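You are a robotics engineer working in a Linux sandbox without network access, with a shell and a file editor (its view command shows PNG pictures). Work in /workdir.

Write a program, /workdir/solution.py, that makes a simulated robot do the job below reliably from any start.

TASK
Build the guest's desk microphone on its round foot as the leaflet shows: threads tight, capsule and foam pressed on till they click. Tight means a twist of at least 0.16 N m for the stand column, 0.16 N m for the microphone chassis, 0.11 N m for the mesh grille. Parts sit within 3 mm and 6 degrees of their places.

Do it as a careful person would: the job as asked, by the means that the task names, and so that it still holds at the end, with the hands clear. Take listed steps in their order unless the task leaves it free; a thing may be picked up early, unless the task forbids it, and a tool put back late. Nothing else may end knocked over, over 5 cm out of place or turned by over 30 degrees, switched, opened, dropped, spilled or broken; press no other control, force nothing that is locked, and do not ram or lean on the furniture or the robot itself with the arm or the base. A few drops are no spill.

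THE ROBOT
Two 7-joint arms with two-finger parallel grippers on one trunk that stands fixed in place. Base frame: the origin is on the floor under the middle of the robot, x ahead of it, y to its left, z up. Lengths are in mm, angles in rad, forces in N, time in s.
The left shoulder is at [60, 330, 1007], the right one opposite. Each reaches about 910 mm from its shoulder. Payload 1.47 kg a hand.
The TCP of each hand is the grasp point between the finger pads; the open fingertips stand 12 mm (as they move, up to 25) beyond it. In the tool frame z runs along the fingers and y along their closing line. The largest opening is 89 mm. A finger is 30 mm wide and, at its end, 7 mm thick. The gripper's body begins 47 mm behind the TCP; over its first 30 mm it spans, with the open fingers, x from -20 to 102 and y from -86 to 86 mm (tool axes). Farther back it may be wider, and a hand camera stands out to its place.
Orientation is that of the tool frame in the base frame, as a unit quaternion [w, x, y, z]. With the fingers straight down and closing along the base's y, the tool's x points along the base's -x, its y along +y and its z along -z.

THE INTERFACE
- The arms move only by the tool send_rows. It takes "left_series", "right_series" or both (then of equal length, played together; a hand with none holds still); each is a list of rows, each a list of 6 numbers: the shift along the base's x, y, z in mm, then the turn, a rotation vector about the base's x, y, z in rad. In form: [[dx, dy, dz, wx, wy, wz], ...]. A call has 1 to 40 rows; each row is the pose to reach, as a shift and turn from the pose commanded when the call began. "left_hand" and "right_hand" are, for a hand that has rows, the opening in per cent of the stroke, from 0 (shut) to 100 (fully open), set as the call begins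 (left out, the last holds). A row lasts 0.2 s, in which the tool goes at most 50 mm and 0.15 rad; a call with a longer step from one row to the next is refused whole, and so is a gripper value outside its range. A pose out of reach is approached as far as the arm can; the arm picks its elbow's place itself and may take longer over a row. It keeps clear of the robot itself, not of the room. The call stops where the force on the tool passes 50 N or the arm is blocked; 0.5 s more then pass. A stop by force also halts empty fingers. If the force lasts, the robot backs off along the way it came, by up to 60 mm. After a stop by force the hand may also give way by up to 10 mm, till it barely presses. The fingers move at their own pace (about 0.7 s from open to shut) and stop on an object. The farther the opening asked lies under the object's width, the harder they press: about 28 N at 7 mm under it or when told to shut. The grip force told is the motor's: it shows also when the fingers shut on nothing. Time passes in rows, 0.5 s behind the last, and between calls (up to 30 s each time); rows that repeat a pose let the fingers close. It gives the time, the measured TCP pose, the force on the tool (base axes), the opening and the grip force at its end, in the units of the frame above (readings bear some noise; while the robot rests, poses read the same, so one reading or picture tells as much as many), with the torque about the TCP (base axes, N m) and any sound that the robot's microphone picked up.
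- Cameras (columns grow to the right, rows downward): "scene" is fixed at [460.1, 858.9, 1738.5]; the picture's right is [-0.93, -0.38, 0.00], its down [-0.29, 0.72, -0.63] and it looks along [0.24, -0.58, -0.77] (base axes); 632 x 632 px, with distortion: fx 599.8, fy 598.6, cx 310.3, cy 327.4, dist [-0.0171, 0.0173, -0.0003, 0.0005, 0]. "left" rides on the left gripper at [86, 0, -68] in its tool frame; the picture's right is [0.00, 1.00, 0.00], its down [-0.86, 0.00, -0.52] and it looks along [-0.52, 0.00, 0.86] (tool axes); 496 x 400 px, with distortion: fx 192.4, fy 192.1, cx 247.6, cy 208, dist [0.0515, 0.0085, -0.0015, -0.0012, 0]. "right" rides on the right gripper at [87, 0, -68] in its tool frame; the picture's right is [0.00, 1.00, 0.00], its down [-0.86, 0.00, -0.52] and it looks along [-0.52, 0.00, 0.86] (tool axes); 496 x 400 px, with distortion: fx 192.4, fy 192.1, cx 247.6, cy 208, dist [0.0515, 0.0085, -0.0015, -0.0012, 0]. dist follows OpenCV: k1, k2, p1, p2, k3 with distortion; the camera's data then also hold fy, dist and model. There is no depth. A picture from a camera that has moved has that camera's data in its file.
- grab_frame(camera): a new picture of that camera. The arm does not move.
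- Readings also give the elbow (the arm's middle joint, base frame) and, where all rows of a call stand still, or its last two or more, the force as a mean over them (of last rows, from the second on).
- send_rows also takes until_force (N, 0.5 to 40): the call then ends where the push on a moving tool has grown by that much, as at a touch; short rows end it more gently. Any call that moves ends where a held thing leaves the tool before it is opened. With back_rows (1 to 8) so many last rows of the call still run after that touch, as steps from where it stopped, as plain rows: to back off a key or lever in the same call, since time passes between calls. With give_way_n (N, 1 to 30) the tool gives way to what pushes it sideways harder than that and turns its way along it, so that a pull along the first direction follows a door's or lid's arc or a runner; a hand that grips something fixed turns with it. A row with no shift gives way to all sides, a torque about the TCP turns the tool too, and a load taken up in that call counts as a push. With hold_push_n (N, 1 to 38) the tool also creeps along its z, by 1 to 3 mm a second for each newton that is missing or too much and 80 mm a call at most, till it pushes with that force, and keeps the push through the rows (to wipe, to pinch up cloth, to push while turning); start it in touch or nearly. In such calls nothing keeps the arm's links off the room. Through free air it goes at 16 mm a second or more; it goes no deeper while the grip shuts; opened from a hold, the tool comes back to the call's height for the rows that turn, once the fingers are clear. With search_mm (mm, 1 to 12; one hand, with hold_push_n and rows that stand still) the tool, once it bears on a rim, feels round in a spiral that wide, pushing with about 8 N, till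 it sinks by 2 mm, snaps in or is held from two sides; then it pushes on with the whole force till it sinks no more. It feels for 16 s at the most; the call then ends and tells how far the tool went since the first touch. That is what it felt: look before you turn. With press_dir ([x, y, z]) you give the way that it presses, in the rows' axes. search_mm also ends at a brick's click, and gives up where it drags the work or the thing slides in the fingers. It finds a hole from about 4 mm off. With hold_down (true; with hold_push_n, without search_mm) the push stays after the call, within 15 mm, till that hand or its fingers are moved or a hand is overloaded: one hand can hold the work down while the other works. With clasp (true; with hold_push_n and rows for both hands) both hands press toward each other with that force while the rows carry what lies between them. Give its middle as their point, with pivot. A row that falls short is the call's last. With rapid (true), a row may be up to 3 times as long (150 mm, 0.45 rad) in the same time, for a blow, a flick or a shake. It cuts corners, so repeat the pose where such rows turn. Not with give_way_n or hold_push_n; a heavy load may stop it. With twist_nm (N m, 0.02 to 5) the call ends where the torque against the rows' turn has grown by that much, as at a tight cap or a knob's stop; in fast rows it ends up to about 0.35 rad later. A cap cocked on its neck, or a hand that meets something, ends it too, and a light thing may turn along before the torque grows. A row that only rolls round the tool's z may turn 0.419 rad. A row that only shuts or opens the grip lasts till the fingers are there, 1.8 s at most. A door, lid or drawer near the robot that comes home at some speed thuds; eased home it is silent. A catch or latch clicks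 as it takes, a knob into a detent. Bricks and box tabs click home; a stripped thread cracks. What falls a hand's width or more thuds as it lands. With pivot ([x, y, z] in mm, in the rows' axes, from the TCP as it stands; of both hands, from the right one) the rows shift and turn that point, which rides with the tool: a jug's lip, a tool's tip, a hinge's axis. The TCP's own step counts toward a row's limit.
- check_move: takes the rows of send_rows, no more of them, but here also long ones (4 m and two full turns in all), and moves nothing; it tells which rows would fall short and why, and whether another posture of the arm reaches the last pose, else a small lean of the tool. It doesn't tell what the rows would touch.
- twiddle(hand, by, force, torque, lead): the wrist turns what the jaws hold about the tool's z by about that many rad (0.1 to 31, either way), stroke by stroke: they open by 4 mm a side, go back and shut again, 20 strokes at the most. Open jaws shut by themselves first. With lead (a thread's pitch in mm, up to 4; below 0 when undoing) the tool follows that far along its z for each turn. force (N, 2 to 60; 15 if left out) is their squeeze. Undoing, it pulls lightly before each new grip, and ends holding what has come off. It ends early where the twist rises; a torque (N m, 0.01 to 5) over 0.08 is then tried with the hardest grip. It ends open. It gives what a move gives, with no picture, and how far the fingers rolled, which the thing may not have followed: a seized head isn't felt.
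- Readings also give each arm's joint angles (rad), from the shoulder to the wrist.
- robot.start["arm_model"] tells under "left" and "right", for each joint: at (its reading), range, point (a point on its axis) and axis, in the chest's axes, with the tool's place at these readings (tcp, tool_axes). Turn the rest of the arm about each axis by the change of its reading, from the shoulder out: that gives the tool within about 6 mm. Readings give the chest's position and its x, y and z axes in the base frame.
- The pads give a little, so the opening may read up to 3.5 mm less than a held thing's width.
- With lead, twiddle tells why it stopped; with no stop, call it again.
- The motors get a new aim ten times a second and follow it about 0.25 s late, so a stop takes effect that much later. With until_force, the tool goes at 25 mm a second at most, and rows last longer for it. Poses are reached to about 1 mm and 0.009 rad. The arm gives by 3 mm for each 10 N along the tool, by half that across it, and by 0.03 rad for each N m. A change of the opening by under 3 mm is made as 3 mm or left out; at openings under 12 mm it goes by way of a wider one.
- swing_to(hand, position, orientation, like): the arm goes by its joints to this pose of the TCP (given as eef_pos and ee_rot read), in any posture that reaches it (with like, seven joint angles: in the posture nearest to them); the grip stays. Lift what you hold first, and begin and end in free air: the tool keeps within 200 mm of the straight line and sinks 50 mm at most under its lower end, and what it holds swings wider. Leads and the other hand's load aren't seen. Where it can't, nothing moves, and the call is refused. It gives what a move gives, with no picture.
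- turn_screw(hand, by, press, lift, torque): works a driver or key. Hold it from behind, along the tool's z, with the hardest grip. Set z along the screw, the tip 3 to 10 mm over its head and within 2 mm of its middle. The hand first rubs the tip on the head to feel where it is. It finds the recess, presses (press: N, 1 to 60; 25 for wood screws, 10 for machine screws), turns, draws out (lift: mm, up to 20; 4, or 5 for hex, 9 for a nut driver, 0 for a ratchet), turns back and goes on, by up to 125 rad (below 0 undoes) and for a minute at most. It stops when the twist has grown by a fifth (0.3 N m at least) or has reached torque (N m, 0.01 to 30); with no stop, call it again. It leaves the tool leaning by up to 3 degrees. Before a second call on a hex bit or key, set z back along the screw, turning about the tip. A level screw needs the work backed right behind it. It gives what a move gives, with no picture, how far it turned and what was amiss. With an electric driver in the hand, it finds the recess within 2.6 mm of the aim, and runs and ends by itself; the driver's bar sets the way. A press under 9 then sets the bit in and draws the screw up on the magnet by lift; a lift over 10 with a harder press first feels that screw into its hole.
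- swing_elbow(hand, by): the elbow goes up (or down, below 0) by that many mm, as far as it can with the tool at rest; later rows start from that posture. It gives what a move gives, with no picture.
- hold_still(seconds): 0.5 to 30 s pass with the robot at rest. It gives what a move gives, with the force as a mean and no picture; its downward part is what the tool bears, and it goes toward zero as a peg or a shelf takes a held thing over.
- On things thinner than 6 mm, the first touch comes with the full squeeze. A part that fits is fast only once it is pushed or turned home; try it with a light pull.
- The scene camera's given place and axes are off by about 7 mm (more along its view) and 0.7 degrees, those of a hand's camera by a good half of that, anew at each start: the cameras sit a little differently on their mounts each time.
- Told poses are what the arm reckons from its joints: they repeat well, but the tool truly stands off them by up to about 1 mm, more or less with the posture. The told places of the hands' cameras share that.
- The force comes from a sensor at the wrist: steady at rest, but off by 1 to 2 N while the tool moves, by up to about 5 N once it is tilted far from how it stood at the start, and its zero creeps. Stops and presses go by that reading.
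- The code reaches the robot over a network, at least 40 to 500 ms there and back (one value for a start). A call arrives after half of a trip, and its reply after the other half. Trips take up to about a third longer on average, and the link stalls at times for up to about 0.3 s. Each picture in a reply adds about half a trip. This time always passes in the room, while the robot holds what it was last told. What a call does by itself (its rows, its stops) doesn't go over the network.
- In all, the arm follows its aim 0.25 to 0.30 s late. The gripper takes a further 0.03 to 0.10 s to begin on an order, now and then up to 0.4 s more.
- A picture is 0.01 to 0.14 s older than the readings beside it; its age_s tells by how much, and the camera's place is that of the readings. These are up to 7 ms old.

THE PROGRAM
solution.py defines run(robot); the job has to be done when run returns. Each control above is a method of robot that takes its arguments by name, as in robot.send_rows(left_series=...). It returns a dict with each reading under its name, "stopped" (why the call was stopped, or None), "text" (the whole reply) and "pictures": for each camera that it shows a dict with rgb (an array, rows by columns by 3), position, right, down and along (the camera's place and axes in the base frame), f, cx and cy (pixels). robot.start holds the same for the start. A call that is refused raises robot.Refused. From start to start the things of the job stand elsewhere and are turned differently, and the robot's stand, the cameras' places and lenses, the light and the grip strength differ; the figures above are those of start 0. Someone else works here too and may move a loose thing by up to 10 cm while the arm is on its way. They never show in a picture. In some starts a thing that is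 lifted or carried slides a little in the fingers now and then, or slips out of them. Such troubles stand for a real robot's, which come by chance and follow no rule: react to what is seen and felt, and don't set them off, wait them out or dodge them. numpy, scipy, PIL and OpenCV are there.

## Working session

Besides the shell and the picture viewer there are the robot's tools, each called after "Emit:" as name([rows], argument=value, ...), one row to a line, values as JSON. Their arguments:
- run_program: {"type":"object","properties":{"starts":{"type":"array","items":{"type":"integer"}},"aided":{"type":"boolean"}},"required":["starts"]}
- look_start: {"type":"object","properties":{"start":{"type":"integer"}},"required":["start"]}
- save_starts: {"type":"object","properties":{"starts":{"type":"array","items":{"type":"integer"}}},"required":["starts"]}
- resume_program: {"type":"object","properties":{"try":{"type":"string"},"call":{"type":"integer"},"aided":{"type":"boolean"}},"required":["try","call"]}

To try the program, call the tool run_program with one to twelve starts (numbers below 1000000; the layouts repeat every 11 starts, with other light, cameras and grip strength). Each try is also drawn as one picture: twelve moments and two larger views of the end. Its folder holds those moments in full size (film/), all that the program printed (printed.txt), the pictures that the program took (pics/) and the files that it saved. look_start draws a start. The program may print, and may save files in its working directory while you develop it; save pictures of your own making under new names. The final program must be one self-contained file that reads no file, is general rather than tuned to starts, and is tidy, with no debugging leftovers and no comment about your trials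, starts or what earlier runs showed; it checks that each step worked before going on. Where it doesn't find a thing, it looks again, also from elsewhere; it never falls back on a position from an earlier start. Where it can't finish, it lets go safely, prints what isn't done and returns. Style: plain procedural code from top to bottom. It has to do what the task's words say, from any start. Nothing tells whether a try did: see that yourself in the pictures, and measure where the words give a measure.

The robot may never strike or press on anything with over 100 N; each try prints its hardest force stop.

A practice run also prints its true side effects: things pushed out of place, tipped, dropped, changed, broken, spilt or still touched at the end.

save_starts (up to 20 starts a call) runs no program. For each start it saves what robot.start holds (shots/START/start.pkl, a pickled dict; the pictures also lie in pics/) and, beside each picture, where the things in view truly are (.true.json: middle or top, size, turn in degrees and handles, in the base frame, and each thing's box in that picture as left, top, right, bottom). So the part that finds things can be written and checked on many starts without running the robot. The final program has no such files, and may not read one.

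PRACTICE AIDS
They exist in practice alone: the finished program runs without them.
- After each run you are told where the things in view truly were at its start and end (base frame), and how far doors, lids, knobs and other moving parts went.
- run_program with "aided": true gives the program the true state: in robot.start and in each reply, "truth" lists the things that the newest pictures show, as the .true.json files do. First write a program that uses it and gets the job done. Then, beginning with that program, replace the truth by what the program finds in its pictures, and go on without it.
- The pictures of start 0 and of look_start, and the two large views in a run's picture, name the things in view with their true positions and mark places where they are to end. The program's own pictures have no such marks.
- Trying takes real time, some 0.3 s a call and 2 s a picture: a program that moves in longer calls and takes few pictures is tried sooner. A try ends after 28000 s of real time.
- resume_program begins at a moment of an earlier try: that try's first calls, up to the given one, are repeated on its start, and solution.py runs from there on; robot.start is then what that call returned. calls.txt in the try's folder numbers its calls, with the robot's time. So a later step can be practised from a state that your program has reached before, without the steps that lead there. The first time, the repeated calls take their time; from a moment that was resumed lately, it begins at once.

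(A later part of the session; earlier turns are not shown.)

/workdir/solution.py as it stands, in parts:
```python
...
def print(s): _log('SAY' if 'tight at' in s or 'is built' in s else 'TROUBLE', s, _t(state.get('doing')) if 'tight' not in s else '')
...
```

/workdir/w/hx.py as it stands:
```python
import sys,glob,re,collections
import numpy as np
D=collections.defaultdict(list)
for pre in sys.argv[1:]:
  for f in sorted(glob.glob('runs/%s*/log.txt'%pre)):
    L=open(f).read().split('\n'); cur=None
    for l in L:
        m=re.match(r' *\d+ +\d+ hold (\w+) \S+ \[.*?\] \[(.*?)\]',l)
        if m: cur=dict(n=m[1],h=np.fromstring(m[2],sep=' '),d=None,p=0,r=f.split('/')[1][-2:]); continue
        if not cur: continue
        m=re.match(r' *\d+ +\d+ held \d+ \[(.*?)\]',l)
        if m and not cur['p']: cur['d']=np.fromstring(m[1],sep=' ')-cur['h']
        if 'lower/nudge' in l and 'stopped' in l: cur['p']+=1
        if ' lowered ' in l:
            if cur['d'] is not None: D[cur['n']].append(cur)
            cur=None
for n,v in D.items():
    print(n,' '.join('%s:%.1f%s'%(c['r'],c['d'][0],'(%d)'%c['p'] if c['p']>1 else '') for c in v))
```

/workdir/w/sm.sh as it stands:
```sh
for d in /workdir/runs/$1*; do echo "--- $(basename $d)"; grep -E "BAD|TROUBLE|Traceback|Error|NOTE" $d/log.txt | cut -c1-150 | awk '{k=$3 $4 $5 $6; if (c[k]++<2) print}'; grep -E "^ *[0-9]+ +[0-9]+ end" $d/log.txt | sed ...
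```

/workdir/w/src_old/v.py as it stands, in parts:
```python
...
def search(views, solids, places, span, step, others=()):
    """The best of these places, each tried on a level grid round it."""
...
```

Emit:
run_program(starts=[45,46,48,49,51,52,53,54,55,58], aided=true)

```text
start 45: the program ran to its end; ended at 787 s after 450 calls; force stops 0; side effects: none; picture: runs/027_start45/film.png
truly, at the start (base frame, mm): damper ring middle [569.0, 247.0, 759.0], turned -92.0 degrees; logo cube middle [575.0, 457.0, 772.0], turned -92.0 degrees; shock mount middle [669.0, 414.0, 775.0], turned -92.0 degrees; preamp board middle [591.0, -312.0, 781.0], turned -91.0 degrees; body sleeve middle [591.0, -212.0, 786.0], turned -91.0 degrees; pop screen middle [683.0, 236.0, 868.0], turned -92.0 degrees; stand column middle [572.0, 352.0, 795.0], turned -92.0 degrees; microphone chassis middle [593.0, -112.0, 798.0], turned -91.0 degrees; microphone capsule middle [693.0, -114.0, 769.0], turned -91.0 degrees; mesh grille middle [691.0, -214.0, 779.0], turned -91.0 degrees; foam windscreen middle [690.0, -314.0, 781.0], turned -91.0 degrees; music fader middle [580.0, -685.0, 788.0], slid to 0.0 (shut 0.0, open 60.0); host fader middle [640.0, -635.0, 788.0], slid to 60.0 (shut 0.0, open 60.0); guest fader middle [640.0, -585.0, 788.0], slid to 60.0 (shut 0.0, open 60.0); host mute button middle [672.0, -635.0, 783.0], slid to -0.0 (shut 0.0, open 2.0); jingle button middle [672.0, -685.0, 783.0], slid to -0.0 (shut 0.0, open 2.0)
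truly, at the end (base frame, mm): logo cube middle [667.0, 49.0, 798.0], turned -89.0 degrees; shock mount middle [668.0, 49.0, 863.0], turned -89.0 degrees; body sleeve middle [667.0, 50.0, 902.0], turned -92.0 degrees; pop screen middle [666.0, -11.0, 884.0], turned -90.0 degrees; stand column middle [667.0, 49.0, 821.0], turned -135.0 degrees; microphone chassis middle [667.0, 49.0, 894.0], turned -91.0 degrees; foam windscreen middle [667.0, 49.0, 967.0], turned -90.0 degrees; stand parts tray middle [627.0, 355.0, 762.0], turned -92.0 degrees; microphone parts tray middle [643.0, -213.0, 758.0], turned -90.0 degrees; guest fader middle [640.0, -585.0, 788.0], slid to 60.0 (shut 0.0, open 60.0); guest mute button middle [672.0, -585.0, 783.0], slid to -0.0 (shut 0.0, open 2.0); guest boom swivel middle [804.0, 221.0, 847.0], turned to -0.0 degrees (shut 0.0, open 40.0); host fader middle [640.0, -635.0, 788.0], slid to 60.0 (shut 0.0, open 60.0); guest gain knob middle [713.0, -585.0, 789.0], turned to 135.0 degrees (shut 0.0, open 270.0); round stand foot middle [667.0, 49.0, 772.0], turned -90.0 degrees; music fader middle [580.0, -685.0, 788.0], slid to 0.0 (shut 0.0, open 60.0)
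truly, parts that move: music fader slides from 0 (shut) to 60 (open) mm: 0 at the start, 0 to 0 on the way, 0 at the end; host fader slides from 0 (shut) to 60 (open) mm: 60 at the start, 60 to 60 on the way, 60 at the end; guest fader slides from 0 (shut) to 60 (open) mm: 60 at the start, 60 to 60 on the way, 60 at the end; host mute button slides from 0 (shut) to 2 (open) mm: -0 at the start, -0 to -0 on the way, -0 at the end; jingle button slides from 0 (shut) to 2 (open) mm: -0 at the start, -0 to -0 on the way, -0 at the end; guest mute button slides from 0 (shut) to 2 (open) mm: -0 at the start, -0 to -0 on the way, -0 at the end; guest boom swivel turns from 0 (shut) to 40 (open) degrees: -0 at the start, -0 to -0 on the way, -0 at the end; host boom swivel turns from 0 (shut) to 40 (open) degrees: -0 at the start, -0 to -0 on the way, -0 at the end

start 46: the program ran to its end; ended at 840 s after 435 calls; force stops 0; side effects: none; picture: runs/027_start46/film.png
truly, at the start (base frame, mm): damper ring middle [534.0, 164.0, 759.0], turned -85.0 degrees; logo cube middle [516.0, 373.0, 772.0], turned -85.0 degrees; shock mount middle [614.0, 341.0, 775.0], turned -85.0 degrees; preamp board middle [524.0, -373.0, 781.0], turned -94.0 degrees; body sleeve middle [530.0, -274.0, 786.0], turned -94.0 degrees; pop screen middle [649.0, 166.0, 868.0], turned -85.0 degrees; stand column middle [525.0, 269.0, 795.0], turned -85.0 degrees; microphone chassis middle [538.0, -174.0, 798.0], turned -94.0 degrees; microphone capsule middle [638.0, -182.0, 769.0], turned -94.0 degrees; mesh grille middle [630.0, -281.0, 779.0], turned -94.0 degrees; foam windscreen middle [622.0, -381.0, 781.0], turned -94.0 degrees; stand parts tray middle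 [579.0, 278.0, 762.0], turned -85.0 degrees; round stand foot middle [620.0, 0.0, 772.0], turned -90.0 degrees; guest boom swivel middle [754.0, 171.0, 847.0], turned to -0.0 degrees (shut 0.0, open 40.0); microphone parts tray middle [580.0, -277.0, 758.0], turned -94.0 degrees; host boom swivel middle [764.0, -187.0, 847.0], turned to -0.0 degrees (shut 0.0, open 40.0)
truly, at the end (base frame, mm): damper ring middle [619.0, 0.0, 775.0], turned -36.0 degrees; logo cube middle [620.0, 1.0, 798.0], turned -90.0 degrees; shock mount middle [620.0, 1.0, 863.0], turned -90.0 degrees; body sleeve middle [620.0, 1.0, 902.0], turned -97.0 degrees; pop screen middle [620.0, -59.0, 884.0], turned -90.0 degrees; stand column middle [620.0, 0.0, 821.0], turned -123.0 degrees; foam windscreen middle [620.0, 0.0, 967.0], turned -94.0 degrees; stand parts tray middle [579.0, 278.0, 762.0], turned -85.0 degrees; microphone parts tray middle [581.0, -278.0, 758.0], turned -94.0 degrees; guest boom swivel middle [754.0, 171.0, 847.0], turned to -0.0 degrees (shut 0.0, open 40.0); host boom swivel middle [764.0, -187.0, 847.0], turned to -0.0 degrees (shut 0.0, open 40.0); binder clip middle [760.0, -290.0, 758.0], turned -70.0 degrees; guest fader middle [590.0, -635.0, 788.0], slid to 60.0 (shut 0.0, open 60.0); highlighter middle [752.0, 419.0, 758.0], turned 8.0 degrees; dial middle [630.0, 630.0, 798.0], turned to 0.0 degrees (shut 0.0, open 355.0); highlighter cap middle [746.0, 466.0, 759.0], turned 8.0 degrees
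truly, parts that move: guest boom swivel turns from 0 (shut) to 40 (open) degrees: -0 at the start, -0 to -0 on the way, -0 at the end; host boom swivel turns from 0 (shut) to 40 (open) degrees: -0 at the start, -0 to -0 on the way, -0 at the end; dial turns from 0 (shut) to 355 (open) degrees: 0 at the start, 0 to 0 on the way, 0 at the end; guest fader slides from 0 (shut) to 60 (open) mm: 60 at the start, 60 to 60 on the way, 60 at the end; guest mute button slides from 0 (shut) to 2 (open) mm: -0 at the start, -0 to -0 on the way, -0 at the end

start 48: the program ran to its end; ended at 770 s after 467 calls; force stops 0; side effects: none; picture: runs/027_start48/film.png
truly, at the start (base frame, mm): damper ring middle [635.0, 113.0, 759.0], turned -89.0 degrees; logo cube middle [633.0, 323.0, 772.0], turned -89.0 degrees; shock mount middle [728.0, 284.0, 775.0], turned -89.0 degrees; preamp board middle [611.0, -454.0, 781.0], turned -88.0 degrees; body sleeve middle [607.0, -354.0, 786.0], turned -88.0 degrees; pop screen middle [750.0, 107.0, 868.0], turned -89.0 degrees; stand column middle [634.0, 218.0, 795.0], turned -89.0 degrees; microphone chassis middle [603.0, -254.0, 798.0], turned -88.0 degrees; microphone capsule middle [703.0, -251.0, 769.0], turned -88.0 degrees; mesh grille middle [706.0, -351.0, 779.0], turned -88.0 degrees; foam windscreen middle [710.0, -451.0, 781.0], turned -88.0 degrees; microphone parts tray middle [656.0, -352.0, 758.0], turned -88.0 degrees; host boom swivel middle [864.0, -237.0, 847.0], turned to -0.0 degrees (shut 0.0, open 40.0); binder clip middle [860.0, -340.0, 758.0], turned -70.0 degrees; stand parts tray middle [689.0, 224.0, 762.0], turned -89.0 degrees; guest fader middle [690.0, -685.0, 788.0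], slid to 60.0 (shut 0.0, open 60.0)
truly, at the end (base frame, mm): logo cube middle [715.0, -53.0, 798.0], turned -92.0 degrees; shock mount middle [716.0, -53.0, 863.0], turned -91.0 degrees; body sleeve middle [716.0, -53.0, 902.0], turned -90.0 degrees; pop screen middle [715.0, -110.0, 884.0], turned -92.0 degrees; microphone chassis middle [716.0, -53.0, 894.0], turned -92.0 degrees; foam windscreen middle [716.0, -53.0, 967.0], turned -88.0 degrees; microphone parts tray middle [658.0, -352.0, 758.0], turned -88.0 degrees; stand parts tray middle [689.0, 224.0, 762.0], turned -89.0 degrees; dial middle [730.0, 580.0, 798.0], turned to 0.0 degrees (shut 0.0, open 355.0)
truly, parts that move: host boom swivel turns from 0 (shut) to 40 (open) degrees: -0 at the start, -0 to -0 on the way, -0 at the end; guest fader slides from 0 (shut) to 60 (open) mm: 60 at the start, 60 to 60 on the way, 60 at the end; dial turns from 0 (shut) to 355 (open) degrees: 0 at the start, 0 to 0 on the way, 0 at the end; guest boom swivel turns from 0 (shut) to 40 (open) degrees: -0 at the start, -0 to -0 on the way, -0 at the end; guest mute button slides from 0 (shut) to 2 (open) mm: -0 at the start, -0 to -0 on the way, -0 at the end

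start 49: the program ran to its end; ended at 819 s after 453 calls; force stops 0; side effects: none; picture: runs/027_start49/film.png
truly, at the start (base frame, mm): damper ring middle [614.0, 232.0, 759.0], turned -88.0 degrees; logo cube middle [607.0, 442.0, 772.0], turned -88.0 degrees; shock mount middle [703.0, 405.0, 775.0], turned -88.0 degrees; preamp board middle [634.0, -333.0, 781.0], turned -93.0 degrees; body sleeve middle [638.0, -233.0, 786.0], turned -93.0 degrees; pop screen middle [729.0, 229.0, 868.0], turned -88.0 degrees; stand column middle [610.0, 337.0, 795.0], turned -88.0 degrees; microphone chassis middle [643.0, -134.0, 798.0], turned -93.0 degrees; microphone capsule middle [743.0, -139.0, 769.0], turned -93.0 degrees; mesh grille middle [738.0, -239.0, 779.0], turned -93.0 degrees; foam windscreen middle [732.0, -339.0, 781.0], turned -93.0 degrees; music fader middle [630.0, -685.0, 788.0], slid to 0.0 (shut 0.0, open 60.0); host fader middle [690.0, -635.0, 788.0], slid to 60.0 (shut 0.0, open 60.0); guest fader middle [690.0, -585.0, 788.0], slid to 60.0 (shut 0.0, open 60.0); host mute button middle [722.0, -635.0, 783.0], slid to -0.0 (shut 0.0, open 2.0); jingle button middle [722.0, -685.0, 783.0], slid to -0.0 (shut 0.0, open 2.0)
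truly, at the end (base frame, mm): logo cube middle [716.0, 52.0, 798.0], turned -90.0 degrees; shock mount middle [716.0, 52.0, 863.0], turned -90.0 degrees; body sleeve middle [716.0, 52.0, 902.0], turned -94.0 degrees; pop screen middle [716.0, -7.0, 884.0], turned -90.0 degrees; microphone chassis middle [716.0, 53.0, 894.0], turned -92.0 degrees; foam windscreen middle [716.0, 53.0, 967.0], turned -91.0 degrees; stand parts tray middle [665.0, 344.0, 762.0], turned -88.0 degrees; microphone parts tray middle [691.0, -239.0, 758.0], turned -93.0 degrees; guest fader middle [690.0, -585.0, 788.0], slid to 60.0 (shut 0.0, open 60.0); guest mute button middle [722.0, -585.0, 783.0], slid to -0.0 (shut 0.0, open 2.0)
truly, parts that move: music fader slides from 0 (shut) to 60 (open) mm: 0 at the start, 0 to 0 on the way, 0 at the end; host fader slides from 0 (shut) to 60 (open) mm: 60 at the start, 60 to 60 on the way, 60 at the end; guest fader slides from 0 (shut) to 60 (open) mm: 60 at the start, 60 to 60 on the way, 60 at the end; host mute button slides from 0 (shut) to 2 (open) mm: -0 at the start, -0 to -0 on the way, -0 at the end; jingle button slides from 0 (shut) to 2 (open) mm: -0 at the start, -0 to -0 on the way, -0 at the end; guest mute button slides from 0 (shut) to 2 (open) mm: -0 at the start, -0 to -0 on the way, -0 at the end; guest boom swivel turns from 0 (shut) to 40 (open) degrees: -0 at the start, -0 to -0 on the way, -0 at the end; host boom swivel turns from 0 (shut) to 40 (open) degrees: -0 at the start, -0 to -0 on the way, -0 at the end

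start 51: the program ran to its end; ended at 793 s after 488 calls; force stops 0; side effects: none; picture: runs/027_start51/film.png
truly, at the start (base frame, mm): damper ring middle [506.0, 204.0, 759.0], turned -91.0 degrees; logo cube middle [508.0, 414.0, 772.0], turned -91.0 degrees; shock mount middle [602.0, 373.0, 775.0], turned -91.0 degrees; preamp board middle [508.0, -350.0, 781.0], turned -96.0 degrees; body sleeve middle [517.0, -250.0, 786.0], turned -96.0 degrees; pop screen middle [620.0, 196.0, 868.0], turned -91.0 degrees; stand column middle [507.0, 309.0, 795.0], turned -91.0 degrees; microphone chassis middle [527.0, -151.0, 798.0], turned -96.0 degrees; microphone capsule middle [627.0, -161.0, 769.0], turned -96.0 degrees; mesh grille middle [616.0, -260.0, 779.0], turned -96.0 degrees; foam windscreen middle [606.0, -360.0, 781.0], turned -96.0 degrees; stand parts tray middle [562.0, 313.0, 762.0], turned -91.0 degrees; microphone parts tray middle [567.0, -255.0, 758.0], turned -96.0 degrees; round stand foot middle [620.0, 50.0, 772.0], turned -90.0 degrees; guest boom swivel middle [754.0, 221.0, 847.0], turned to -0.0 degrees (shut 0.0, open 40.0); host boom swivel middle [764.0, -137.0, 847.0], turned to -0.0 degrees (shut 0.0, open 40.0)
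truly, at the end (base frame, mm): logo cube middle [615.0, 56.0, 798.0], turned -92.0 degrees; shock mount middle [615.0, 56.0, 863.0], turned -90.0 degrees; body sleeve middle [615.0, 56.0, 902.0], turned -98.0 degrees; pop screen middle [614.0, -4.0, 884.0], turned -91.0 degrees; stand column middle [615.0, 56.0, 821.0], turned -133.0 degrees; microphone chassis middle [615.0, 56.0, 894.0], turned -92.0 degrees; foam windscreen middle [615.0, 56.0, 967.0], turned -96.0 degrees; stand parts tray middle [562.0, 313.0, 762.0], turned -91.0 degrees; microphone parts tray middle [568.0, -255.0, 758.0], turned -96.0 degrees; guest fader middle [590.0, -585.0, 788.0], slid to 60.0 (shut 0.0, open 60.0); guest boom swivel middle [754.0, 221.0, 847.0], turned to -0.0 degrees (shut 0.0, open 40.0); guest mute button middle [622.0, -585.0, 783.0], slid to -0.0 (shut 0.0, open 2.0); host fader middle [590.0, -635.0, 788.0], slid to 60.0 (shut 0.0, open 60.0); guest gain knob middle [663.0, -585.0, 789.0], turned to 135.0 degrees (shut 0.0, open 270.0); binder clip middle [760.0, -240.0, 758.0], turned -70.0 degrees; memory card middle [746.0, -402.0, 751.0], turned -98.0 degrees
truly, parts that move: guest boom swivel turns from 0 (shut) to 40 (open) degrees: -0 at the start, -0 to -0 on the way, -0 at the end; host boom swivel turns from 0 (shut) to 40 (open) degrees: -0 at the start, -0 to -0 on the way, -0 at the end; guest fader slides from 0 (shut) to 60 (open) mm: 60 at the start, 60 to 60 on the way, 60 at the end; guest mute button slides from 0 (shut) to 2 (open) mm: -0 at the start, -0 to -0 on the way, -0 at the end; guest gain knob turns from 0 (shut) to 270 (open) degrees: 135 at the start, 135 to 135 on the way, 135 at the end; dial turns from 0 (shut) to 355 (open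) degrees: 0 at the start, 0 to 0 on the way, 0 at the end; host fader slides from 0 (shut) to 60 (open) mm: 60 at the start, 60 to 60 on the way, 60 at the end

start 52: the program ran to its end; ended at 715 s after 408 calls; force stops 0; side effects: none; picture: runs/027_start52/film.png
truly, at the start (base frame, mm): damper ring middle [570.0, 240.0, 759.0], turned -95.0 degrees; logo cube middle [589.0, 449.0, 772.0], turned -95.0 degrees; shock mount middle [680.0, 400.0, 775.0], turned -95.0 degrees; preamp board middle [576.0, -337.0, 781.0], turned -85.0 degrees; body sleeve middle [565.0, -238.0, 786.0], turned -85.0 degrees; pop screen middle [684.0, 222.0, 868.0], turned -95.0 degrees; stand column middle [579.0, 344.0, 795.0], turned -95.0 degrees; microphone chassis middle [556.0, -138.0, 798.0], turned -85.0 degrees; microphone capsule middle [656.0, -129.0, 769.0], turned -85.0 degrees; mesh grille middle [665.0, -229.0, 779.0], turned -85.0 degrees; foam windscreen middle [674.0, -328.0, 781.0], turned -85.0 degrees; microphone parts tray middle [615.0, -233.0, 758.0], turned -85.0 degrees; round stand foot middle [670.0, 50.0, 772.0], turned -90.0 degrees; host boom swivel middle [814.0, -137.0, 847.0], turned to -0.0 degrees (shut 0.0, open 40.0)
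truly, at the end (base frame, mm): damper ring middle [590.0, 46.0, 775.0], turned -33.0 degrees; logo cube middle [590.0, 44.0, 798.0], turned -90.0 degrees; shock mount middle [589.0, 45.0, 863.0], turned -91.0 degrees; preamp board middle [551.0, -328.0, 762.0], turned -92.0 degrees; body sleeve middle [568.0, -238.0, 786.0], turned -84.0 degrees; pop screen middle [684.0, 223.0, 868.0], turned -95.0 degrees; stand column middle [589.0, 45.0, 821.0], turned -138.0 degrees; microphone chassis middle [589.0, 45.0, 894.0], turned -91.0 degrees; microphone capsule middle [657.0, -128.0, 769.0], turned -84.0 degrees; mesh grille middle [667.0, -228.0, 779.0], turned -84.0 degrees; foam windscreen middle [677.0, -327.0, 781.0], turned -84.0 degrees; stand parts tray middle [635.0, 344.0, 762.0], turned -95.0 degrees; microphone parts tray middle [617.0, -233.0, 758.0], turned -84.0 degrees; guest fader middle [640.0, -585.0, 788.0], slid to 60.0 (shut 0.0, open 60.0); round stand foot middle [589.0, 45.0, 772.0], turned -92.0 degrees; guest mute button middle [672.0, -585.0, 783.0], slid to -0.0 (shut 0.0, open 2.0)
truly, parts that move: host boom swivel turns from 0 (shut) to 40 (open) degrees: -0 at the start, -0 to -0 on the way, -0 at the end; guest boom swivel turns from 0 (shut) to 40 (open) degrees: -0 at the start, -0 to -0 on the way, -0 at the end; guest fader slides from 0 (shut) to 60 (open) mm: 60 at the start, 60 to 60 on the way, 60 at the end; guest mute button slides from 0 (shut) to 2 (open) mm: -0 at the start, -0 to -0 on the way, -0 at the end; host fader slides from 0 (shut) to 60 (open) mm: 60 at the start, 60 to 60 on the way, 60 at the end; dial turns from 0 (shut) to 355 (open) degrees: 0 at the start, 0 to 0 on the way, 0 at the end

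start 53: the program ran to its end; ended at 856 s after 457 calls; force stops 0; side effects: none; picture: runs/027_start53/film.png
truly, at the start (base frame, mm): damper ring middle [563.0, 117.0, 759.0], turned -94.0 degrees; logo cube middle [579.0, 326.0, 772.0], turned -94.0 degrees; shock mount middle [670.0, 279.0, 775.0], turned -94.0 degrees; preamp board middle [563.0, -419.0, 781.0], turned -88.0 degrees; body sleeve middle [559.0, -319.0, 786.0], turned -88.0 degrees; pop screen middle [677.0, 101.0, 868.0], turned -94.0 degrees; stand column middle [571.0, 222.0, 795.0], turned -94.0 degrees; microphone chassis middle [556.0, -219.0, 798.0], turned -88.0 degrees; microphone capsule middle [656.0, -216.0, 769.0], turned -88.0 degrees; mesh grille middle [659.0, -316.0, 779.0], turned -88.0 degrees; foam windscreen middle [662.0, -416.0, 781.0], turned -88.0 degrees; stand parts tray middle [626.0, 223.0, 762.0], turned -94.0 degrees; music fader middle [580.0, -785.0, 788.0], slid to 0.0 (shut 0.0, open 60.0); round stand foot middle [670.0, -50.0, 772.0], turned -90.0 degrees; guest fader middle [640.0, -685.0, 788.0], slid to 60.0 (shut 0.0, open 60.0); guest boom swivel middle [804.0, 121.0, 847.0], turned to -0.0 degrees (shut 0.0, open 40.0)
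truly, at the end (base frame, mm): logo cube middle [664.0, -48.0, 798.0], turned -91.0 degrees; shock mount middle [664.0, -48.0, 863.0], turned -90.0 degrees; body sleeve middle [664.0, -48.0, 902.0], turned -90.0 degrees; pop screen middle [663.0, -107.0, 884.0], turned -91.0 degrees; microphone chassis middle [664.0, -48.0, 894.0], turned -91.0 degrees; foam windscreen middle [664.0, -48.0, 967.0], turned -88.0 degrees; microphone parts tray middle [611.0, -317.0, 758.0], turned -88.0 degrees; stand parts tray middle [626.0, 223.0, 762.0], turned -94.0 degrees; dial middle [680.0, 580.0, 798.0], turned to 0.0 degrees (shut 0.0, open 355.0); kitchen timer middle [680.0, 580.0, 767.0], turned -80.0 degrees; host boom swivel middle [814.0, -237.0, 847.0], turned to -0.0 degrees (shut 0.0, open 40.0); round stand foot middle [664.0, -48.0, 772.0], turned -91.0 degrees; binder clip middle [810.0, -340.0, 758.0], turned -70.0 degrees; highlighter middle [802.0, 369.0, 758.0], turned 8.0 degrees; highlighter cap middle [796.0, 416.0, 759.0], turned 8.0 degrees
truly, parts that move: music fader slides from 0 (shut) to 60 (open) mm: 0 at the start, 0 to 0 on the way, 0 at the end; guest fader slides from 0 (shut) to 60 (open) mm: 60 at the start, 60 to 60 on the way, 60 at the end; guest boom swivel turns from 0 (shut) to 40 (open) degrees: -0 at the start, -0 to -0 on the way, -0 at the end; host fader slides from 0 (shut) to 60 (open) mm: 60 at the start, 60 to 60 on the way, 60 at the end; dial turns from 0 (shut) to 355 (open) degrees: 0 at the start, 0 to 0 on the way, 0 at the end; host boom swivel turns from 0 (shut) to 40 (open) degrees: -0 at the start, -0 to -0 on the way, -0 at the end; guest mute button slides from 0 (shut) to 2 (open) mm: -0 at the start, -0 to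 -0 on the way, -0 at the end

start 54: the program ran to its end; ended at 810 s after 458 calls; force stops 0; side effects: none; picture: runs/027_start54/film.png
truly, at the start (base frame, mm): damper ring middle [612.0, 182.0, 759.0], turned -85.0 degrees; logo cube middle [596.0, 391.0, 772.0], turned -85.0 degrees; shock mount middle [694.0, 359.0, 775.0], turned -85.0 degrees; preamp board middle [629.0, -396.0, 781.0], turned -88.0 degrees; body sleeve middle [623.0, -296.0, 786.0], turned -88.0 degrees; pop screen middle [728.0, 184.0, 868.0], turned -85.0 degrees; stand column middle [604.0, 287.0, 795.0], turned -85.0 degrees; microphone chassis middle [618.0, -196.0, 798.0], turned -88.0 degrees; microphone capsule middle [718.0, -192.0, 769.0], turned -88.0 degrees; mesh grille middle [723.0, -291.0, 779.0], turned -88.0 degrees; foam windscreen middle [727.0, -391.0, 781.0], turned -88.0 degrees; music fader middle [630.0, -735.0, 788.0], slid to 0.0 (shut 0.0, open 60.0); guest fader middle [690.0, -635.0, 788.0], slid to 60.0 (shut 0.0, open 60.0); host fader middle [690.0, -685.0, 788.0], slid to 60.0 (shut 0.0, open 60.0); stand parts tray middle [659.0, 296.0, 762.0], turned -85.0 degrees; guest mute button middle [722.0, -635.0, 783.0], slid to -0.0 (shut 0.0, open 2.0)
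truly, at the end (base frame, mm): logo cube middle [717.0, 1.0, 798.0], turned -89.0 degrees; shock mount middle [717.0, 1.0, 863.0], turned -90.0 degrees; body sleeve middle [717.0, 1.0, 902.0], turned -85.0 degrees; pop screen middle [717.0, -60.0, 884.0], turned -90.0 degrees; stand column middle [717.0, 0.0, 821.0], turned -130.0 degrees; microphone chassis middle [717.0, 0.0, 894.0], turned -89.0 degrees; foam windscreen middle [717.0, 0.0, 967.0], turned -84.0 degrees; stand parts tray middle [659.0, 296.0, 762.0], turned -85.0 degrees; microphone parts tray middle [672.0, -297.0, 758.0], turned -85.0 degrees
truly, parts that move: music fader slides from 0 (shut) to 60 (open) mm: 0 at the start, 0 to 0 on the way, 0 at the end; guest fader slides from 0 (shut) to 60 (open) mm: 60 at the start, 60 to 60 on the way, 60 at the end; host fader slides from 0 (shut) to 60 (open) mm: 60 at the start, 60 to 60 on the way, 60 at the end; guest mute button slides from 0 (shut) to 2 (open) mm: -0 at the start, -0 to -0 on the way, -0 at the end; dial turns from 0 (shut) to 355 (open) degrees: 0 at the start, 0 to 0 on the way, 0 at the end; guest boom swivel turns from 0 (shut) to 40 (open) degrees: -0 at the start, -0 to -0 on the way, -0 at the end; host boom swivel turns from 0 (shut) to 40 (open) degrees: -0 at the start, -0 to -0 on the way, -0 at the end

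start 55: the program ran to its end; ended at 488 s after 272 calls; force stops 1, the hardest at 54 N; side effects: none; picture: runs/027_start55/film.png
truly, at the start (base frame, mm): damper ring middle [583.0, 150.0, 759.0], turned -87.0 degrees; logo cube middle [572.0, 360.0, 772.0], turned -87.0 degrees; shock mount middle [669.0, 325.0, 775.0], turned -87.0 degrees; preamp board middle [580.0, -376.0, 781.0], turned -95.0 degrees; body sleeve middle [587.0, -276.0, 786.0], turned -95.0 degrees; pop screen middle [698.0, 149.0, 868.0], turned -87.0 degrees; stand column middle [577.0, 255.0, 795.0], turned -87.0 degrees; microphone chassis middle [596.0, -177.0, 798.0], turned -95.0 degrees; microphone capsule middle [695.0, -185.0, 769.0], turned -95.0 degrees; mesh grille middle [687.0, -285.0, 779.0], turned -95.0 degrees; foam windscreen middle [679.0, -384.0, 781.0], turned -95.0 degrees; music fader middle [580.0, -735.0, 788.0], slid to 0.0 (shut 0.0, open 60.0); stand parts tray middle [632.0, 263.0, 762.0], turned -87.0 degrees; guest fader middle [640.0, -635.0, 788.0], slid to 60.0 (shut 0.0, open 60.0); host fader middle [640.0, -685.0, 788.0], slid to 60.0 (shut 0.0, open 60.0); guest mute button middle [672.0, -635.0, 783.0], slid to -0.0 (shut 0.0, open 2.0)
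truly, at the end (base frame, mm): damper ring middle [643.0, -10.0, 775.0], turned -41.0 degrees; logo cube middle [643.0, -10.0, 798.0], turned -107.0 degrees; shock mount middle [643.0, -9.0, 863.0], turned -100.0 degrees; preamp board middle [580.0, -376.0, 781.0], turned -95.0 degrees; body sleeve middle [587.0, -277.0, 786.0], turned -95.0 degrees; pop screen middle [698.0, 149.0, 868.0], turned -87.0 degrees; stand column middle [642.0, -9.0, 821.0], turned -137.0 degrees; microphone chassis middle [644.0, -148.0, 773.0], turned 18.0 degrees; microphone capsule middle [696.0, -185.0, 769.0], turned -95.0 degrees; mesh grille middle [687.0, -285.0, 779.0], turned -95.0 degrees; foam windscreen middle [679.0, -384.0, 781.0], turned -95.0 degrees; microphone parts tray middle [637.0, -281.0, 758.0], turned -95.0 degrees; stand parts tray middle [632.0, 263.0, 762.0], turned -87.0 degrees; guest boom swivel middle [804.0, 171.0, 847.0], turned to -0.0 degrees (shut 0.0, open 40.0); host boom swivel middle [814.0, -187.0, 847.0], turned to -0.0 degrees (shut 0.0, open 40.0); dial middle [680.0, 630.0, 798.0], turned to 0.0 degrees (shut 0.0, open 355.0)
truly, parts that move: music fader slides from 0 (shut) to 60 (open) mm: 0 at the start, 0 to 0 on the way, 0 at the end; guest fader slides from 0 (shut) to 60 (open) mm: 60 at the start, 60 to 60 on the way, 60 at the end; host fader slides from 0 (shut) to 60 (open) mm: 60 at the start, 60 to 60 on the way, 60 at the end; guest mute button slides from 0 (shut) to 2 (open) mm: -0 at the start, -0 to -0 on the way, -0 at the end; dial turns from 0 (shut) to 355 (open) degrees: 0 at the start, 0 to 0 on the way, 0 at the end; host boom swivel turns from 0 (shut) to 40 (open) degrees: -0 at the start, -0 to -0 on the way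, -0 at the end; guest boom swivel turns from 0 (shut) to 40 (open) degrees: -0 at the start, -0 to -0 on the way, -0 at the end

start 58: the program ran to its end; ended at 758 s after 470 calls; force stops 0; side effects: none; picture: runs/027_start58/film.png
truly, at the start (base frame, mm): damper ring middle [576.0, 193.0, 759.0], turned -94.0 degrees; logo cube middle [592.0, 402.0, 772.0], turned -94.0 degrees; shock mount middle [684.0, 355.0, 775.0], turned -94.0 degrees; preamp board middle [578.0, -397.0, 781.0], turned -84.0 degrees; body sleeve middle [566.0, -298.0, 786.0], turned -84.0 degrees; pop screen middle [690.0, 177.0, 868.0], turned -94.0 degrees; stand column middle [584.0, 298.0, 795.0], turned -94.0 degrees; microphone chassis middle [556.0, -198.0, 798.0], turned -84.0 degrees; microphone capsule middle [655.0, -188.0, 769.0], turned -84.0 degrees; mesh grille middle [666.0, -287.0, 779.0], turned -84.0 degrees; foam windscreen middle [676.0, -387.0, 781.0], turned -84.0 degrees; music fader middle [580.0, -735.0, 788.0], slid to 0.0 (shut 0.0, open 60.0); guest fader middle [640.0, -635.0, 788.0], slid to 60.0 (shut 0.0, open 60.0); host fader middle [640.0, -685.0, 788.0], slid to 60.0 (shut 0.0, open 60.0); guest mute button middle [672.0, -635.0, 783.0], slid to -0.0 (shut 0.0, open 2.0); host mute button middle [672.0, -685.0, 783.0], slid to -0.0 (shut 0.0, open 2.0)
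truly, at the end (base frame, mm): logo cube middle [667.0, -1.0, 798.0], turned -89.0 degrees; shock mount middle [666.0, -1.0, 863.0], turned -88.0 degrees; body sleeve middle [667.0, -1.0, 902.0], turned -84.0 degrees; pop screen middle [668.0, -61.0, 884.0], turned -89.0 degrees; stand column middle [667.0, 0.0, 821.0], turned -134.0 degrees; microphone chassis middle [667.0, 0.0, 894.0], turned -83.0 degrees; foam windscreen middle [667.0, 0.0, 967.0], turned -83.0 degrees; microphone parts tray middle [618.0, -292.0, 758.0], turned -83.0 degrees; stand parts tray middle [639.0, 298.0, 762.0], turned -94.0 degrees; guest fader middle [640.0, -635.0, 788.0], slid to 60.0 (shut 0.0, open 60.0); guest boom swivel middle [804.0, 171.0, 847.0], turned to -0.0 degrees (shut 0.0, open 40.0); host boom swivel middle [814.0, -187.0, 847.0], turned to -0.0 degrees (shut 0.0, open 40.0); dial middle [680.0, 630.0, 798.0], turned to 0.0 degrees (shut 0.0, open 355.0); binder clip middle [810.0, -290.0, 758.0], turned -70.0 degrees; guest mute button middle [672.0, -635.0, 783.0], slid to -0.0 (shut 0.0, open 2.0)
truly, parts that move: music fader slides from 0 (shut) to 60 (open) mm: 0 at the start, 0 to 0 on the way, 0 at the end; guest fader slides from 0 (shut) to 60 (open) mm: 60 at the start, 60 to 60 on the way, 60 at the end; host fader slides from 0 (shut) to 60 (open) mm: 60 at the start, 60 to 60 on the way, 60 at the end; guest mute button slides from 0 (shut) to 2 (open) mm: -0 at the start, -0 to -0 on the way, -0 at the end; host mute button slides from 0 (shut) to 2 (open) mm: -0 at the start, -0 to -0 on the way, -0 at the end; dial turns from 0 (shut) to 355 (open) degrees: 0 at the start, 0 to 0 on the way, 0 at the end; host boom swivel turns from 0 (shut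) to 40 (open) degrees: -0 at the start, -0 to -0 on the way, -0 at the end; guest boom swivel turns from 0 (shut) to 40 (open) degrees: -0 at the start, -0 to -0 on the way, -0 at the end
```

```bash
cd /workdir; sh w/sm.sh 027
```

```text
--- 027_start45
 450   786 end foot 667 49 z750 y-90 ring z770 column z780 y-135 cube z780 y-89 mount 1 0 z842 y-89 chassis z850 y-91 board -1 0 z876 y-91 sleeve 0 1 z870 capsule z932 grille z934 foam z940 screen -1 -60 z770 y-90 cpu 114
--- 027_start46
 435   840 end foot 620 0 z750 y-90 ring -1 0 z770 column z780 y-123 cube 0 1 z780 y-90 mount 0 1 z842 y-90 chassis z850 y-91 board 0 1 z876 y-92 sleeve 0 1 z870 capsule z932 grille z934 foam z940 screen 0 -59 z770 y-90 cpu 106
--- 027_start48
 467   770 end foot 716 -53 z750 y-91 ring 0 -1 z770 column z780 y-137 cube -1 0 z780 y-92 mount z842 y-91 chassis z850 y-92 board -1 0 z876 y-92 sleeve z870 capsule z932 grille z934 foam z940 screen -1 -57 z770 y-92 t1 cpu 113
--- 027_start49
 453   819 end foot 716 53 z750 y-90 ring z770 column z780 y-131 cube 0 -1 z780 y-90 mount 0 -1 z842 y-90 chassis z850 y-92 board z876 y-92 sleeve 0 -1 z870 capsule z932 grille z934 foam z940 screen 0 -60 z770 y-90 cpu 108
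--- 027_start51
 192   339 TROUBLE The chassis: it slipped out of the fingers. <chassis -53 -202 z754 y-96 t0>
 488   793 end foot 615 56 z750 y-91 ring 0 -1 z770 column z780 y-133 cube z780 y-92 mount z842 y-90 chassis z850 y-92 board -35 -2 z876 y-91 sleeve z870 capsule z932 grille z934 foam z940 screen -1 -60 z770 y-91 cpu 122
--- 027_start52
  21    33 find board [4, 5, 6, 7] 0.05 [207.  -60.8  -4.1 -26.9] BAD
  49    98 find board [4, 5, 6, 7] 0.06 [197.2 -55.   -4.1  25.7] BAD
 207   354 find chassis [38] 0.21 [ 4.9 -1.1  0.  19.9] BAD
 287   473 TROUBLE The board: it slipped out of the fingers. <board -38 -373 z754 y-92 t105>
 299   487 find board [44, 45, 46, 47] 0.13 [ -3.5   3.5  19.  -27.4] BAD
 299   487 find board [44, 45, 46, 47] 0.13 [ -3.5   3.6  19.  -27.6] BAD
 301   504 find board [48] 0.37 [ 2.  -2.5 19.  17.3] BAD
 303   508 find board [48, 49] 0.22 [10.6  8.6 19.  85.7] BAD
 305   512 find board [50] 0.39 [ 5.9  9.5 18.9 83.5] BAD
 307   516 find board [50, 51] 0.23 [13.   9.1 18.8 84.7] BAD
 310   521 TROUBLE The board: the fingers did not close on it. <board -38 -373 z754 y-92 t105>
 323   535 find board [52, 53, 54, 55] 0.13 [ -4.    3.8  19.  -25.2] BAD
 323   535 find board [52, 53, 54, 55] 0.13 [ -4.    3.8  19.1 -25.2] BAD
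 325   550 find board [56] 0.39 [ 3.9 -1.1 18.9  6.2] BAD
 327   554 find board [56, 57] 0.26 [10.6  9.3 18.9 85.1] BAD
 329   558 find board [58] 0.33 [11.8  8.6 19.  84. ] BAD
 331   563 find board [58, 59] 0.19 [12.  11.1 19.  87.5] BAD
 334   568 TROUBLE The board: the fingers did not close on it. <board -38 -373 z754 y-92 t105>
 347   582 find board [60, 61, 62, 63] 0.15 [ -3.6   4.3  19.  -27.2] BAD
 347   582 find board [60, 61, 62, 63] 0.15 [ -3.3   4.3  19.  -28.1] BAD
 349   598 find board [64] 0.42 [ 1.2 -1.4 19.   6.9] BAD
 351   602 find board [64, 65] 0.25 [10.8  9.1 18.9 85.4] BAD
 353   607 find board [66] 0.36 [ 5.8  9.3 19.  78.1] BAD
 355   611 find board [66, 67] 0.2 [14.2  9.3 18.9 83.9] BAD
 371   630 find board [68, 69, 70, 71] 0.14 [ 4.7  8.9 18.9 60.3] BAD
 371   630 find board [68, 69, 70, 71] 0.11 [ -3.    4.4  19.1 -29.8] BAD
 373   646 find board [72] 0.22 [13.4  7.4 19.  85.7] BAD
 375   650 find board [72, 73] 0.2 [ 0.5 -4.6 18.9  6.7] BAD
 391   672 find board [74, 75, 76, 77] 0.14 [ -3.9   3.9  19.  -26.4] BAD
 391   672 find board [74, 75, 76, 77] 0.11 [-13.8   4.3  19.   35.3] BAD
 393   689 find board [78] 0.37 [ 1.3 -2.2 19.  16.5] BAD
 395   694 find board [78, 79] 0.24 [10.5  8.8 18.9 85.9] BAD
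 397   698 find board [80] 0.39 [11.4  8.4 19.  84.3] BAD
 399   702 find board [80, 81] 0.22 [11.4  9.  19.  83.9] BAD
 404   710 TROUBLE Stopped: the board could not be fitted. Not fitted: board, sleeve, capsule, grille, foam, screen. <board -38 -373 z754 y-92 t105>
 408   715 end foot 589 45 z750 y-92 ring 1 1 z770 column z780 y-138 cube 1 -1 z780 y-90 mount z842 y-91 chassis z850 y-91 board -38 -373 z754 y-92 t105 sleeve -21 -283 z754 capsule 68 -173 z754 grille 78 -273 z754 foam 88 -372 z754 screen 95 178 z754 y-95 t2 cpu 198
--- 027_start53
  21    37 find board [4, 5, 6, 7] 0.08 [-0.7  7.1 -0.1  2.4] BAD
  21    37 find board [4, 5, 6, 7] 0.07 [203.9 -46.5  -4.1  29.5] BAD
  29    62 find board [8, 9, 10, 11] 0.09 [-0.5  6.3 -0.   3.8] BAD
  29    62 find board [8, 9, 10, 11] 0.04 [207.5 -63.5  -4.2 -40. ] BAD
  65   160 find board [12, 13, 14, 15] 0.14 [0.7 0.5 0.  9.8] BAD
  65   160 find board [12, 13, 14, 15] 0.14 [0.8 0.5 0.  9.8] BAD
 457   856 end foot 664 -48 z750 y-91 ring 1 -1 z770 column z780 y-133 cube z780 y-91 mount z842 y-90 chassis z850 y-91 board z876 y-91 sleeve z870 capsule z932 grille z934 foam z940 screen -1 -59 z770 y-91 t1 cpu 150
--- 027_start54
  49   103 find board [4, 5, 6, 7] 0.21 [ 0.1  2.4  0.  10.7] BAD
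 326   569 find grille [52, 53] 0.38 [-2.5 -1.8 -0.3  0. ] BAD
 458   810 end foot 717 0 z750 y-89 ring z770 column z780 y-130 cube 0 1 z780 y-89 mount 0 1 z842 y-90 chassis z850 y-89 board -1 0 z876 y-89 sleeve 0 1 z870 capsule z932 grille z934 foam z940 screen 0 -60 z770 y-90 cpu 108
--- 027_start55
  21    42 find board [4, 5, 6, 7] 0.07 [190.1 -51.8  -4.   45.2] BAD
  49   110 find board [4, 5, 6, 7] 0.07 [189.8 -59.3  -4.1  32.9] BAD
 264   473 TROUBLE The chassis: it does not go into its place. <chassis 1 0 z866 y-71 t1>
 267   480 TROUBLE Stopped: it slipped out of the fingers. Not fitted: chassis, board, sleeve, capsule, grille, foam, screen. <chassis -20 -79 z870 y-
 272   488 end foot 642 -9 z750 y-106 ring 1 -1 z770 column z780 y-137 cube 1 -1 z780 y-107 mount 1 0 z842 y-100 chassis 2 -139 z740 y18 t100 board -62 -367 z754 y-95 t3 sleeve -55 -268 z754 capsule 54 -176 z754 grille 45 -276 z754 foam 37 -375 z754 screen 56 158 z754 y-87 t2 cpu 100
--- 027_start58
 183   324 find chassis [36, 37] 0.23 [-0.9 -0.5  0.1 -7.6] BAD
 470   758 end foot 667 0 z750 y-89 ring -1 -1 z770 column z780 y-134 cube 0 -1 z780 y-89 mount -1 -1 z842 y-88 chassis z850 y-83 board 0 -1 z876 y-83 sleeve 0 -1 z870 capsule z932 grille z934 foam z940 screen 1 -61 z770 y-89 cpu 110
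```

```bash
cd /workdir; sed -i 's/awk .{k=\$3 \$4 \$5 \$6;/awk '"'"'{k=$3 $4 ($3=="find"?"":$5 $7 $8);/' w/sm.sh; cat w/sm.sh | cut -c1-250; awk '/===== chassis/{p=1} p' runs/027_start55/log.txt | sed 's/ q \[[^]]*\]//; s/fit_part\///; s/chassis //' | grep -v settle | cut -c1-150 > /tmp/l; head -24 /tmp/l; echo ...; tail -17 /tmp/l | head -12
```

```text
for d in /workdir/runs/$1*; do echo "--- $(basename $d)"; grep -E "BAD|TROUBLE|Traceback|Error|NOTE" $d/log.txt | cut -c1-150 | awk '{k=$3 $4 ($3=="find"?"":$5 $7 $8); if (c[k]++<2) print}'; grep -E "^ *[0-9]+ +[0-9]+ end" $d/log.txt | sed 's/ t0>/>/
 169   352 ===== chassis
 170   352    . approach/travel/move r 10 [ 594.1 -180.1  890.2] F [ 0.7 -0.4  0.4] -0.01 w 62.4 <-26 -173 z754 y-95 t0>  
 171   354 find [36] 0.36 [-1.  -0.3  0.1  1.4] 
 172   354    . approach/travel/move r 10 [ 593.5 -179.2  880.3] F [-0.1  0.1 -0.1] 0.01 w 62.4 <-26 -173 z754 y-95 t0>  
 173   359 find [36, 37] 0.38 [-1.2  0.5  0.6  0.2] 
 174   359    . pick_up/move r 1 [ 594.7 -176.3  872.3] F [0.1 0.3 0. ] 0.0 w 62.4 <-26 -173 z754 y-95 t0>  
 175   364    . pick_up/descend/move r 9 [ 594.4 -176.9  830.5] F [0.3 0.3 0.1] 0.0 w 62.4 <-26 -173 z754 y-95 t0>  
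 176   366    . pick_up/take_hold/grip r 1 [ 594.5 -176.8  831. ] F [-0.1  1.7  2.3] -0.01 w 38.9 <-27 -173 z754 y-95 t0>  
 176   368 hold 38.9 [-0.1  0. ] [ 0.1 -0.  76.4] [-0.2  0.1  0.6  0.3]
 177   368    . pick_up/move r 5 [ 594.7 -177.5  878.7] F [ 0.2 -0.1 -0.9] -0.01 w 38.9 <-26 -174 z802 y-95 t0>  
 178   370    . bring_over/travel/move r 12 [621.7  -3.6 975.9] F [ 0.6 -0.1 -1.1] -0.01 w 38.9 <0 1 z899 y-71 t0>  
 179   373 held 38 [-0.   0.  73.6] [-0.2 -0.6  3.3 -0.2]
 179   373 work [38] [621.8  -3.7 750. ] [-0.2  0.3 -0.  -0.2]
 180   373    . bring_over/move r 1 [621.8  -4.6 974.1] F [ 0.2  0.  -0.9] 0.0 w 38.9 <0 0 z897 y-71 t1>  
 181   375    . lower/move r 7 [621.7  -3.3 939.1] F [ 0.3 -0.1 -0.9] 0.01 w 38.9 <0 1 z862 y-71 t0>  
 182   377    . lower/nudge r 2 [621.5  -3.5 937.4] F [ 0.2  0.2 -1.2] 0.0 w 38.9 <0 1 z860 y-71 t0>  ['stopped in row 2 (right hand): the force']
 183   379 held 39 [ 0.1  0.  73.2] [-0.2 -0.5  3.2 -0.1]
 184   379    . lower/nudge r 1 [621.3  -3.3 943.6] F [ 0.3  0.4 -0.8] 0.0 w 38.9 <0 1 z866 y-71 t0>  
 186   381    . lower/nudge r 3 [622.   -3.4 937.8] F [ 0.3  0.3 -1.1] 0.0 w 38.9 <0 1 z860 y-71 t0>  ['stopped in row 3 (right hand): the force']
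 187   383 held 40 [ 0.1  0.  72.8] [ 0.3 -0.3  4.  -0.1]
 188   383    . lower/nudge r 1 [621.7  -3.4 942.6] F [ 0.1  0.1 -1.2] -0.01 w 38.9 <0 1 z865 y-71 t1>  
 191   387    . lower/nudge r 3 [622.2  -3.3 938.1] F [-0.4  0.4 -0.1] 0.0 w 38.9 <1 1 z861 y-71 t1>  ['stopped in row 3 (right hand): the force']
 192   388    . lower/nudge r 1 [622.4  -3.4 943.1] F [ 0.3  0.2 -1. ] -0.01 w 38.9 <1 1 z866 y-71 t1>  
 194   390    . lower/nudge r 3 [621.7  -2.2 938.9] F [0.4 0.  0. ] 0.0 w 38.9 <0 2 z862 y-71 t0>  ['stopped in row 3 (right hand): the force']
...
 255   462    . lower/nudge r 1 [620.5  -5.1 944.5] F [ 0.1  0.1 -1. ] -0.01 w 38.9 <-1 -2 z866 y-71 t1>  
 259   466    . lower/nudge r 4 [622.7  -4.5 939.3] F [0.5 0.7 0. ] -0.01 w 38.9 <1 -1 z861 y-71 t1>  ['stopped in row 4 (right hand): the force']
 260   468    . lower/nudge r 1 [622.3  -4.7 944.1] F [ 0.   0.3 -1. ] 0.0 w 38.9 <1 -1 z866 y-71 t1>  
 263   471    . lower/nudge r 4 [623.   -3.5 939.1] F [0.4 0.3 0.5] 0.0 w 38.9 <1 0 z861 y-71 t1>  ['stopped in row 4 (right hand): the force']
 264   472    . lower/nudge r 1 [622.6  -3.8 943.8] F [ 0.5  0.1 -1.2] -0.01 w 38.9 <1 0 z866 y-71 t1>  
 264   473 lowered [ 1.8 -0.8 21. ] <1 0 z866 y-71 t1> False
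 264   473 TROUBLE The chassis: it does not go into its place. <1 0 z866 y-71 t1>
 265   473    . fit/free_hand/nudge r 2 [623.1  -4.1 952.2] F [ 0.   0.1 -0.9] -0.01 w 38.9 <1 -1 z874 y-71 t1>  
 266   475    . free_hand/travel/move r 8 [ 608.6 -124.6  935.2] F [0.6 6.4 1.3] 0.17 w 47.2 <-19 -77 z872 y-88 t22>  ['stops so far: 1, the hardest a
 267   478    . move/let_go/grip r 1 [ 608.4 -115.9  940.2] F [-0.5  5.9  5.3] 0.17 w 64.7 <-20 -79 z870 y-74 t49>  ['stops so far: 1, the hardest at 
 267   480 TROUBLE Stopped: it slipped out of the fingers. Not fitted: chassis, board, sleeve, capsule, grille, foam, screen. <-20 -79 z870 y-74 t49>
 268   480    . free_hand/nudge l 3 [ 429.6  329.9 1029.9] F [ 0.2  0.3 -0.2] -0.03 w 13.9 <-19 -79 z870 y-74 t49>  ['stops so far: 1, the hardest at 
```

```bash
cd /workdir; cat > w/pr.py <<'E'
import sys,re
run,part=sys.argv[1:3]
L=open(f'/workdir/runs/{run}/log.txt').read().split('===== '+part)[1].split('=====')[0].split('\n')
o=[]
for l in L:
    m=re.search(r'lower/nudge \w (\d+) \[(.*?)\] F.*<\w+ (\S+) (\S+) z(\d+)',l)
    if m and 'stopped' in l: o.append('(%s|%s,%s)'%(' '.join(m[2].split()),m[3],m[4]))
print(run,*o)
E
python3 w/pr.py 027_start55 chassis; python3 w/pr.py 017_start24 chassis; python3 w/pr.py 017_start33 chassis; python3 w/pr.py 019_start41 ring; python3 w/hx.py 027; grep -l search_mm runs/*/solution.py w/*.py 2>/dev/null | head; grep -E "tight|seated" runs/027_start55/log.txt | grep -v "  \. " | cut -c1-150
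```

```text
027_start55 (621.5 -3.5 937.4|0,1) (622. -3.4 937.8|0,1) (622.2 -3.3 938.1|1,1) (621.7 -2.2 938.9|0,2) (621. -3.7 930.9|0,0) (621. -3.9 931.|0,0) (620.8 -3.8 931.|0,0) (621.2 -4. 931.|0,0) (623.7 -3.4 931.8|2,0) (621.5 -3.8 931.|0,0) (622.1 -1.9 931.4|0,1) (620.7 -1.4 934.4|-1,2) (619. -1.9 939.3|-3,2) (619.1 -4. 939.4|-3,0) (619. -4.5 939.3|-2,-1) (620.8 -5.1 939.4|-1,-2) (622.7 -4.5 939.3|1,-1) (623. -3.5 939.1|1,0)
017_start24 (620.5 -0.1 937.5|0,0) (621.1 1.1 938.3|1,1) (621.2 1.2 938.2|1,1) (619.6 -0.1 930.|0,0)
017_start33 (619.1 1.8 938.2|1,3) (619.3 2.3 938.1|1,3) (620.4 1.6 938.|2,2) (618.5 -0.4 930.|0,0)
019_start41 (587.1 47.1 818.7|-1,-1) (587.8 46.7 818.7|-1,-2) (587.7 45.9 819.2|-1,-3) (588.1 47.6 795.2|0,-1)
ring 45:-0.7(2) 46:-0.2 48:-1.5 49:-0.3 51:-0.8(2) 52:-1.2(6) 53:-0.4 54:-0.8 55:-0.3 58:-1.1
column 45:-0.5 46:0.2 48:0.1 49:-0.4 51:-0.1 52:0.2 53:0.3 54:0.1 55:0.1 58:0.3
cube 45:-0.7 46:-0.2 48:-0.7 49:-0.2 51:0.0 52:0.0 53:-0.1 54:-0.8 55:-0.2 58:-0.3
mount 45:0.1 46:-0.4 48:0.1 49:0.5 51:-0.6 52:0.2 53:0.4 54:0.0 55:-0.8 58:0.1
chassis 45:0.0 46:0.0 48:-0.1 49:-0.3 51:0.3(5) 52:0.2 53:0.1 54:0.2 55:-0.1(18) 58:0.1
board 45:0.0 46:0.0 48:0.0 49:0.0 51:0.0 53:0.0 54:0.0 58:0.0
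sleeve 45:0.0 46:0.2 48:0.4 49:0.2 51:0.8 53:0.3 54:0.2 58:0.0
capsule 45:0.0 46:0.0 48:-0.5 49:-0.2 51:-0.6 53:0.2 54:0.1 58:0.0
grille 45:-2.6 46:-0.8 48:-0.8 49:-0.4 51:-0.5 53:-1.1 54:-2.1 58:-0.5
foam 45:0.0 46:0.0(2) 48:0.0 49:0.0(2) 51:0.0(2) 53:0.0 54:0.0 58:0.0(2)
  67   170 seated 22 [-0.3 -0.  58.3] <ring 1 0 z770 y-25 t0> False
 128   266 SAY The column is tight at 0.29 N m. 
 128   266 tight column <column 0 0 z780 y-123 t0> <foot 622 -4 z750 y-91 t0> <column 0 0 z780 y-123 t0> <mount 47 329 z754 y-87 t0>
 131   270 seated 26 [-0.5 -0.  32.9] <column 0 0 z780 y-123 t0> False
 148   307 seated 30 [-1.3 -0.3 55.5] <cube 0 0 z780 y-91 t0> False
 168   346 seated 35 [-0.8  2.4 45.6] <mount 0 0 z842 y-88 t0> False
```

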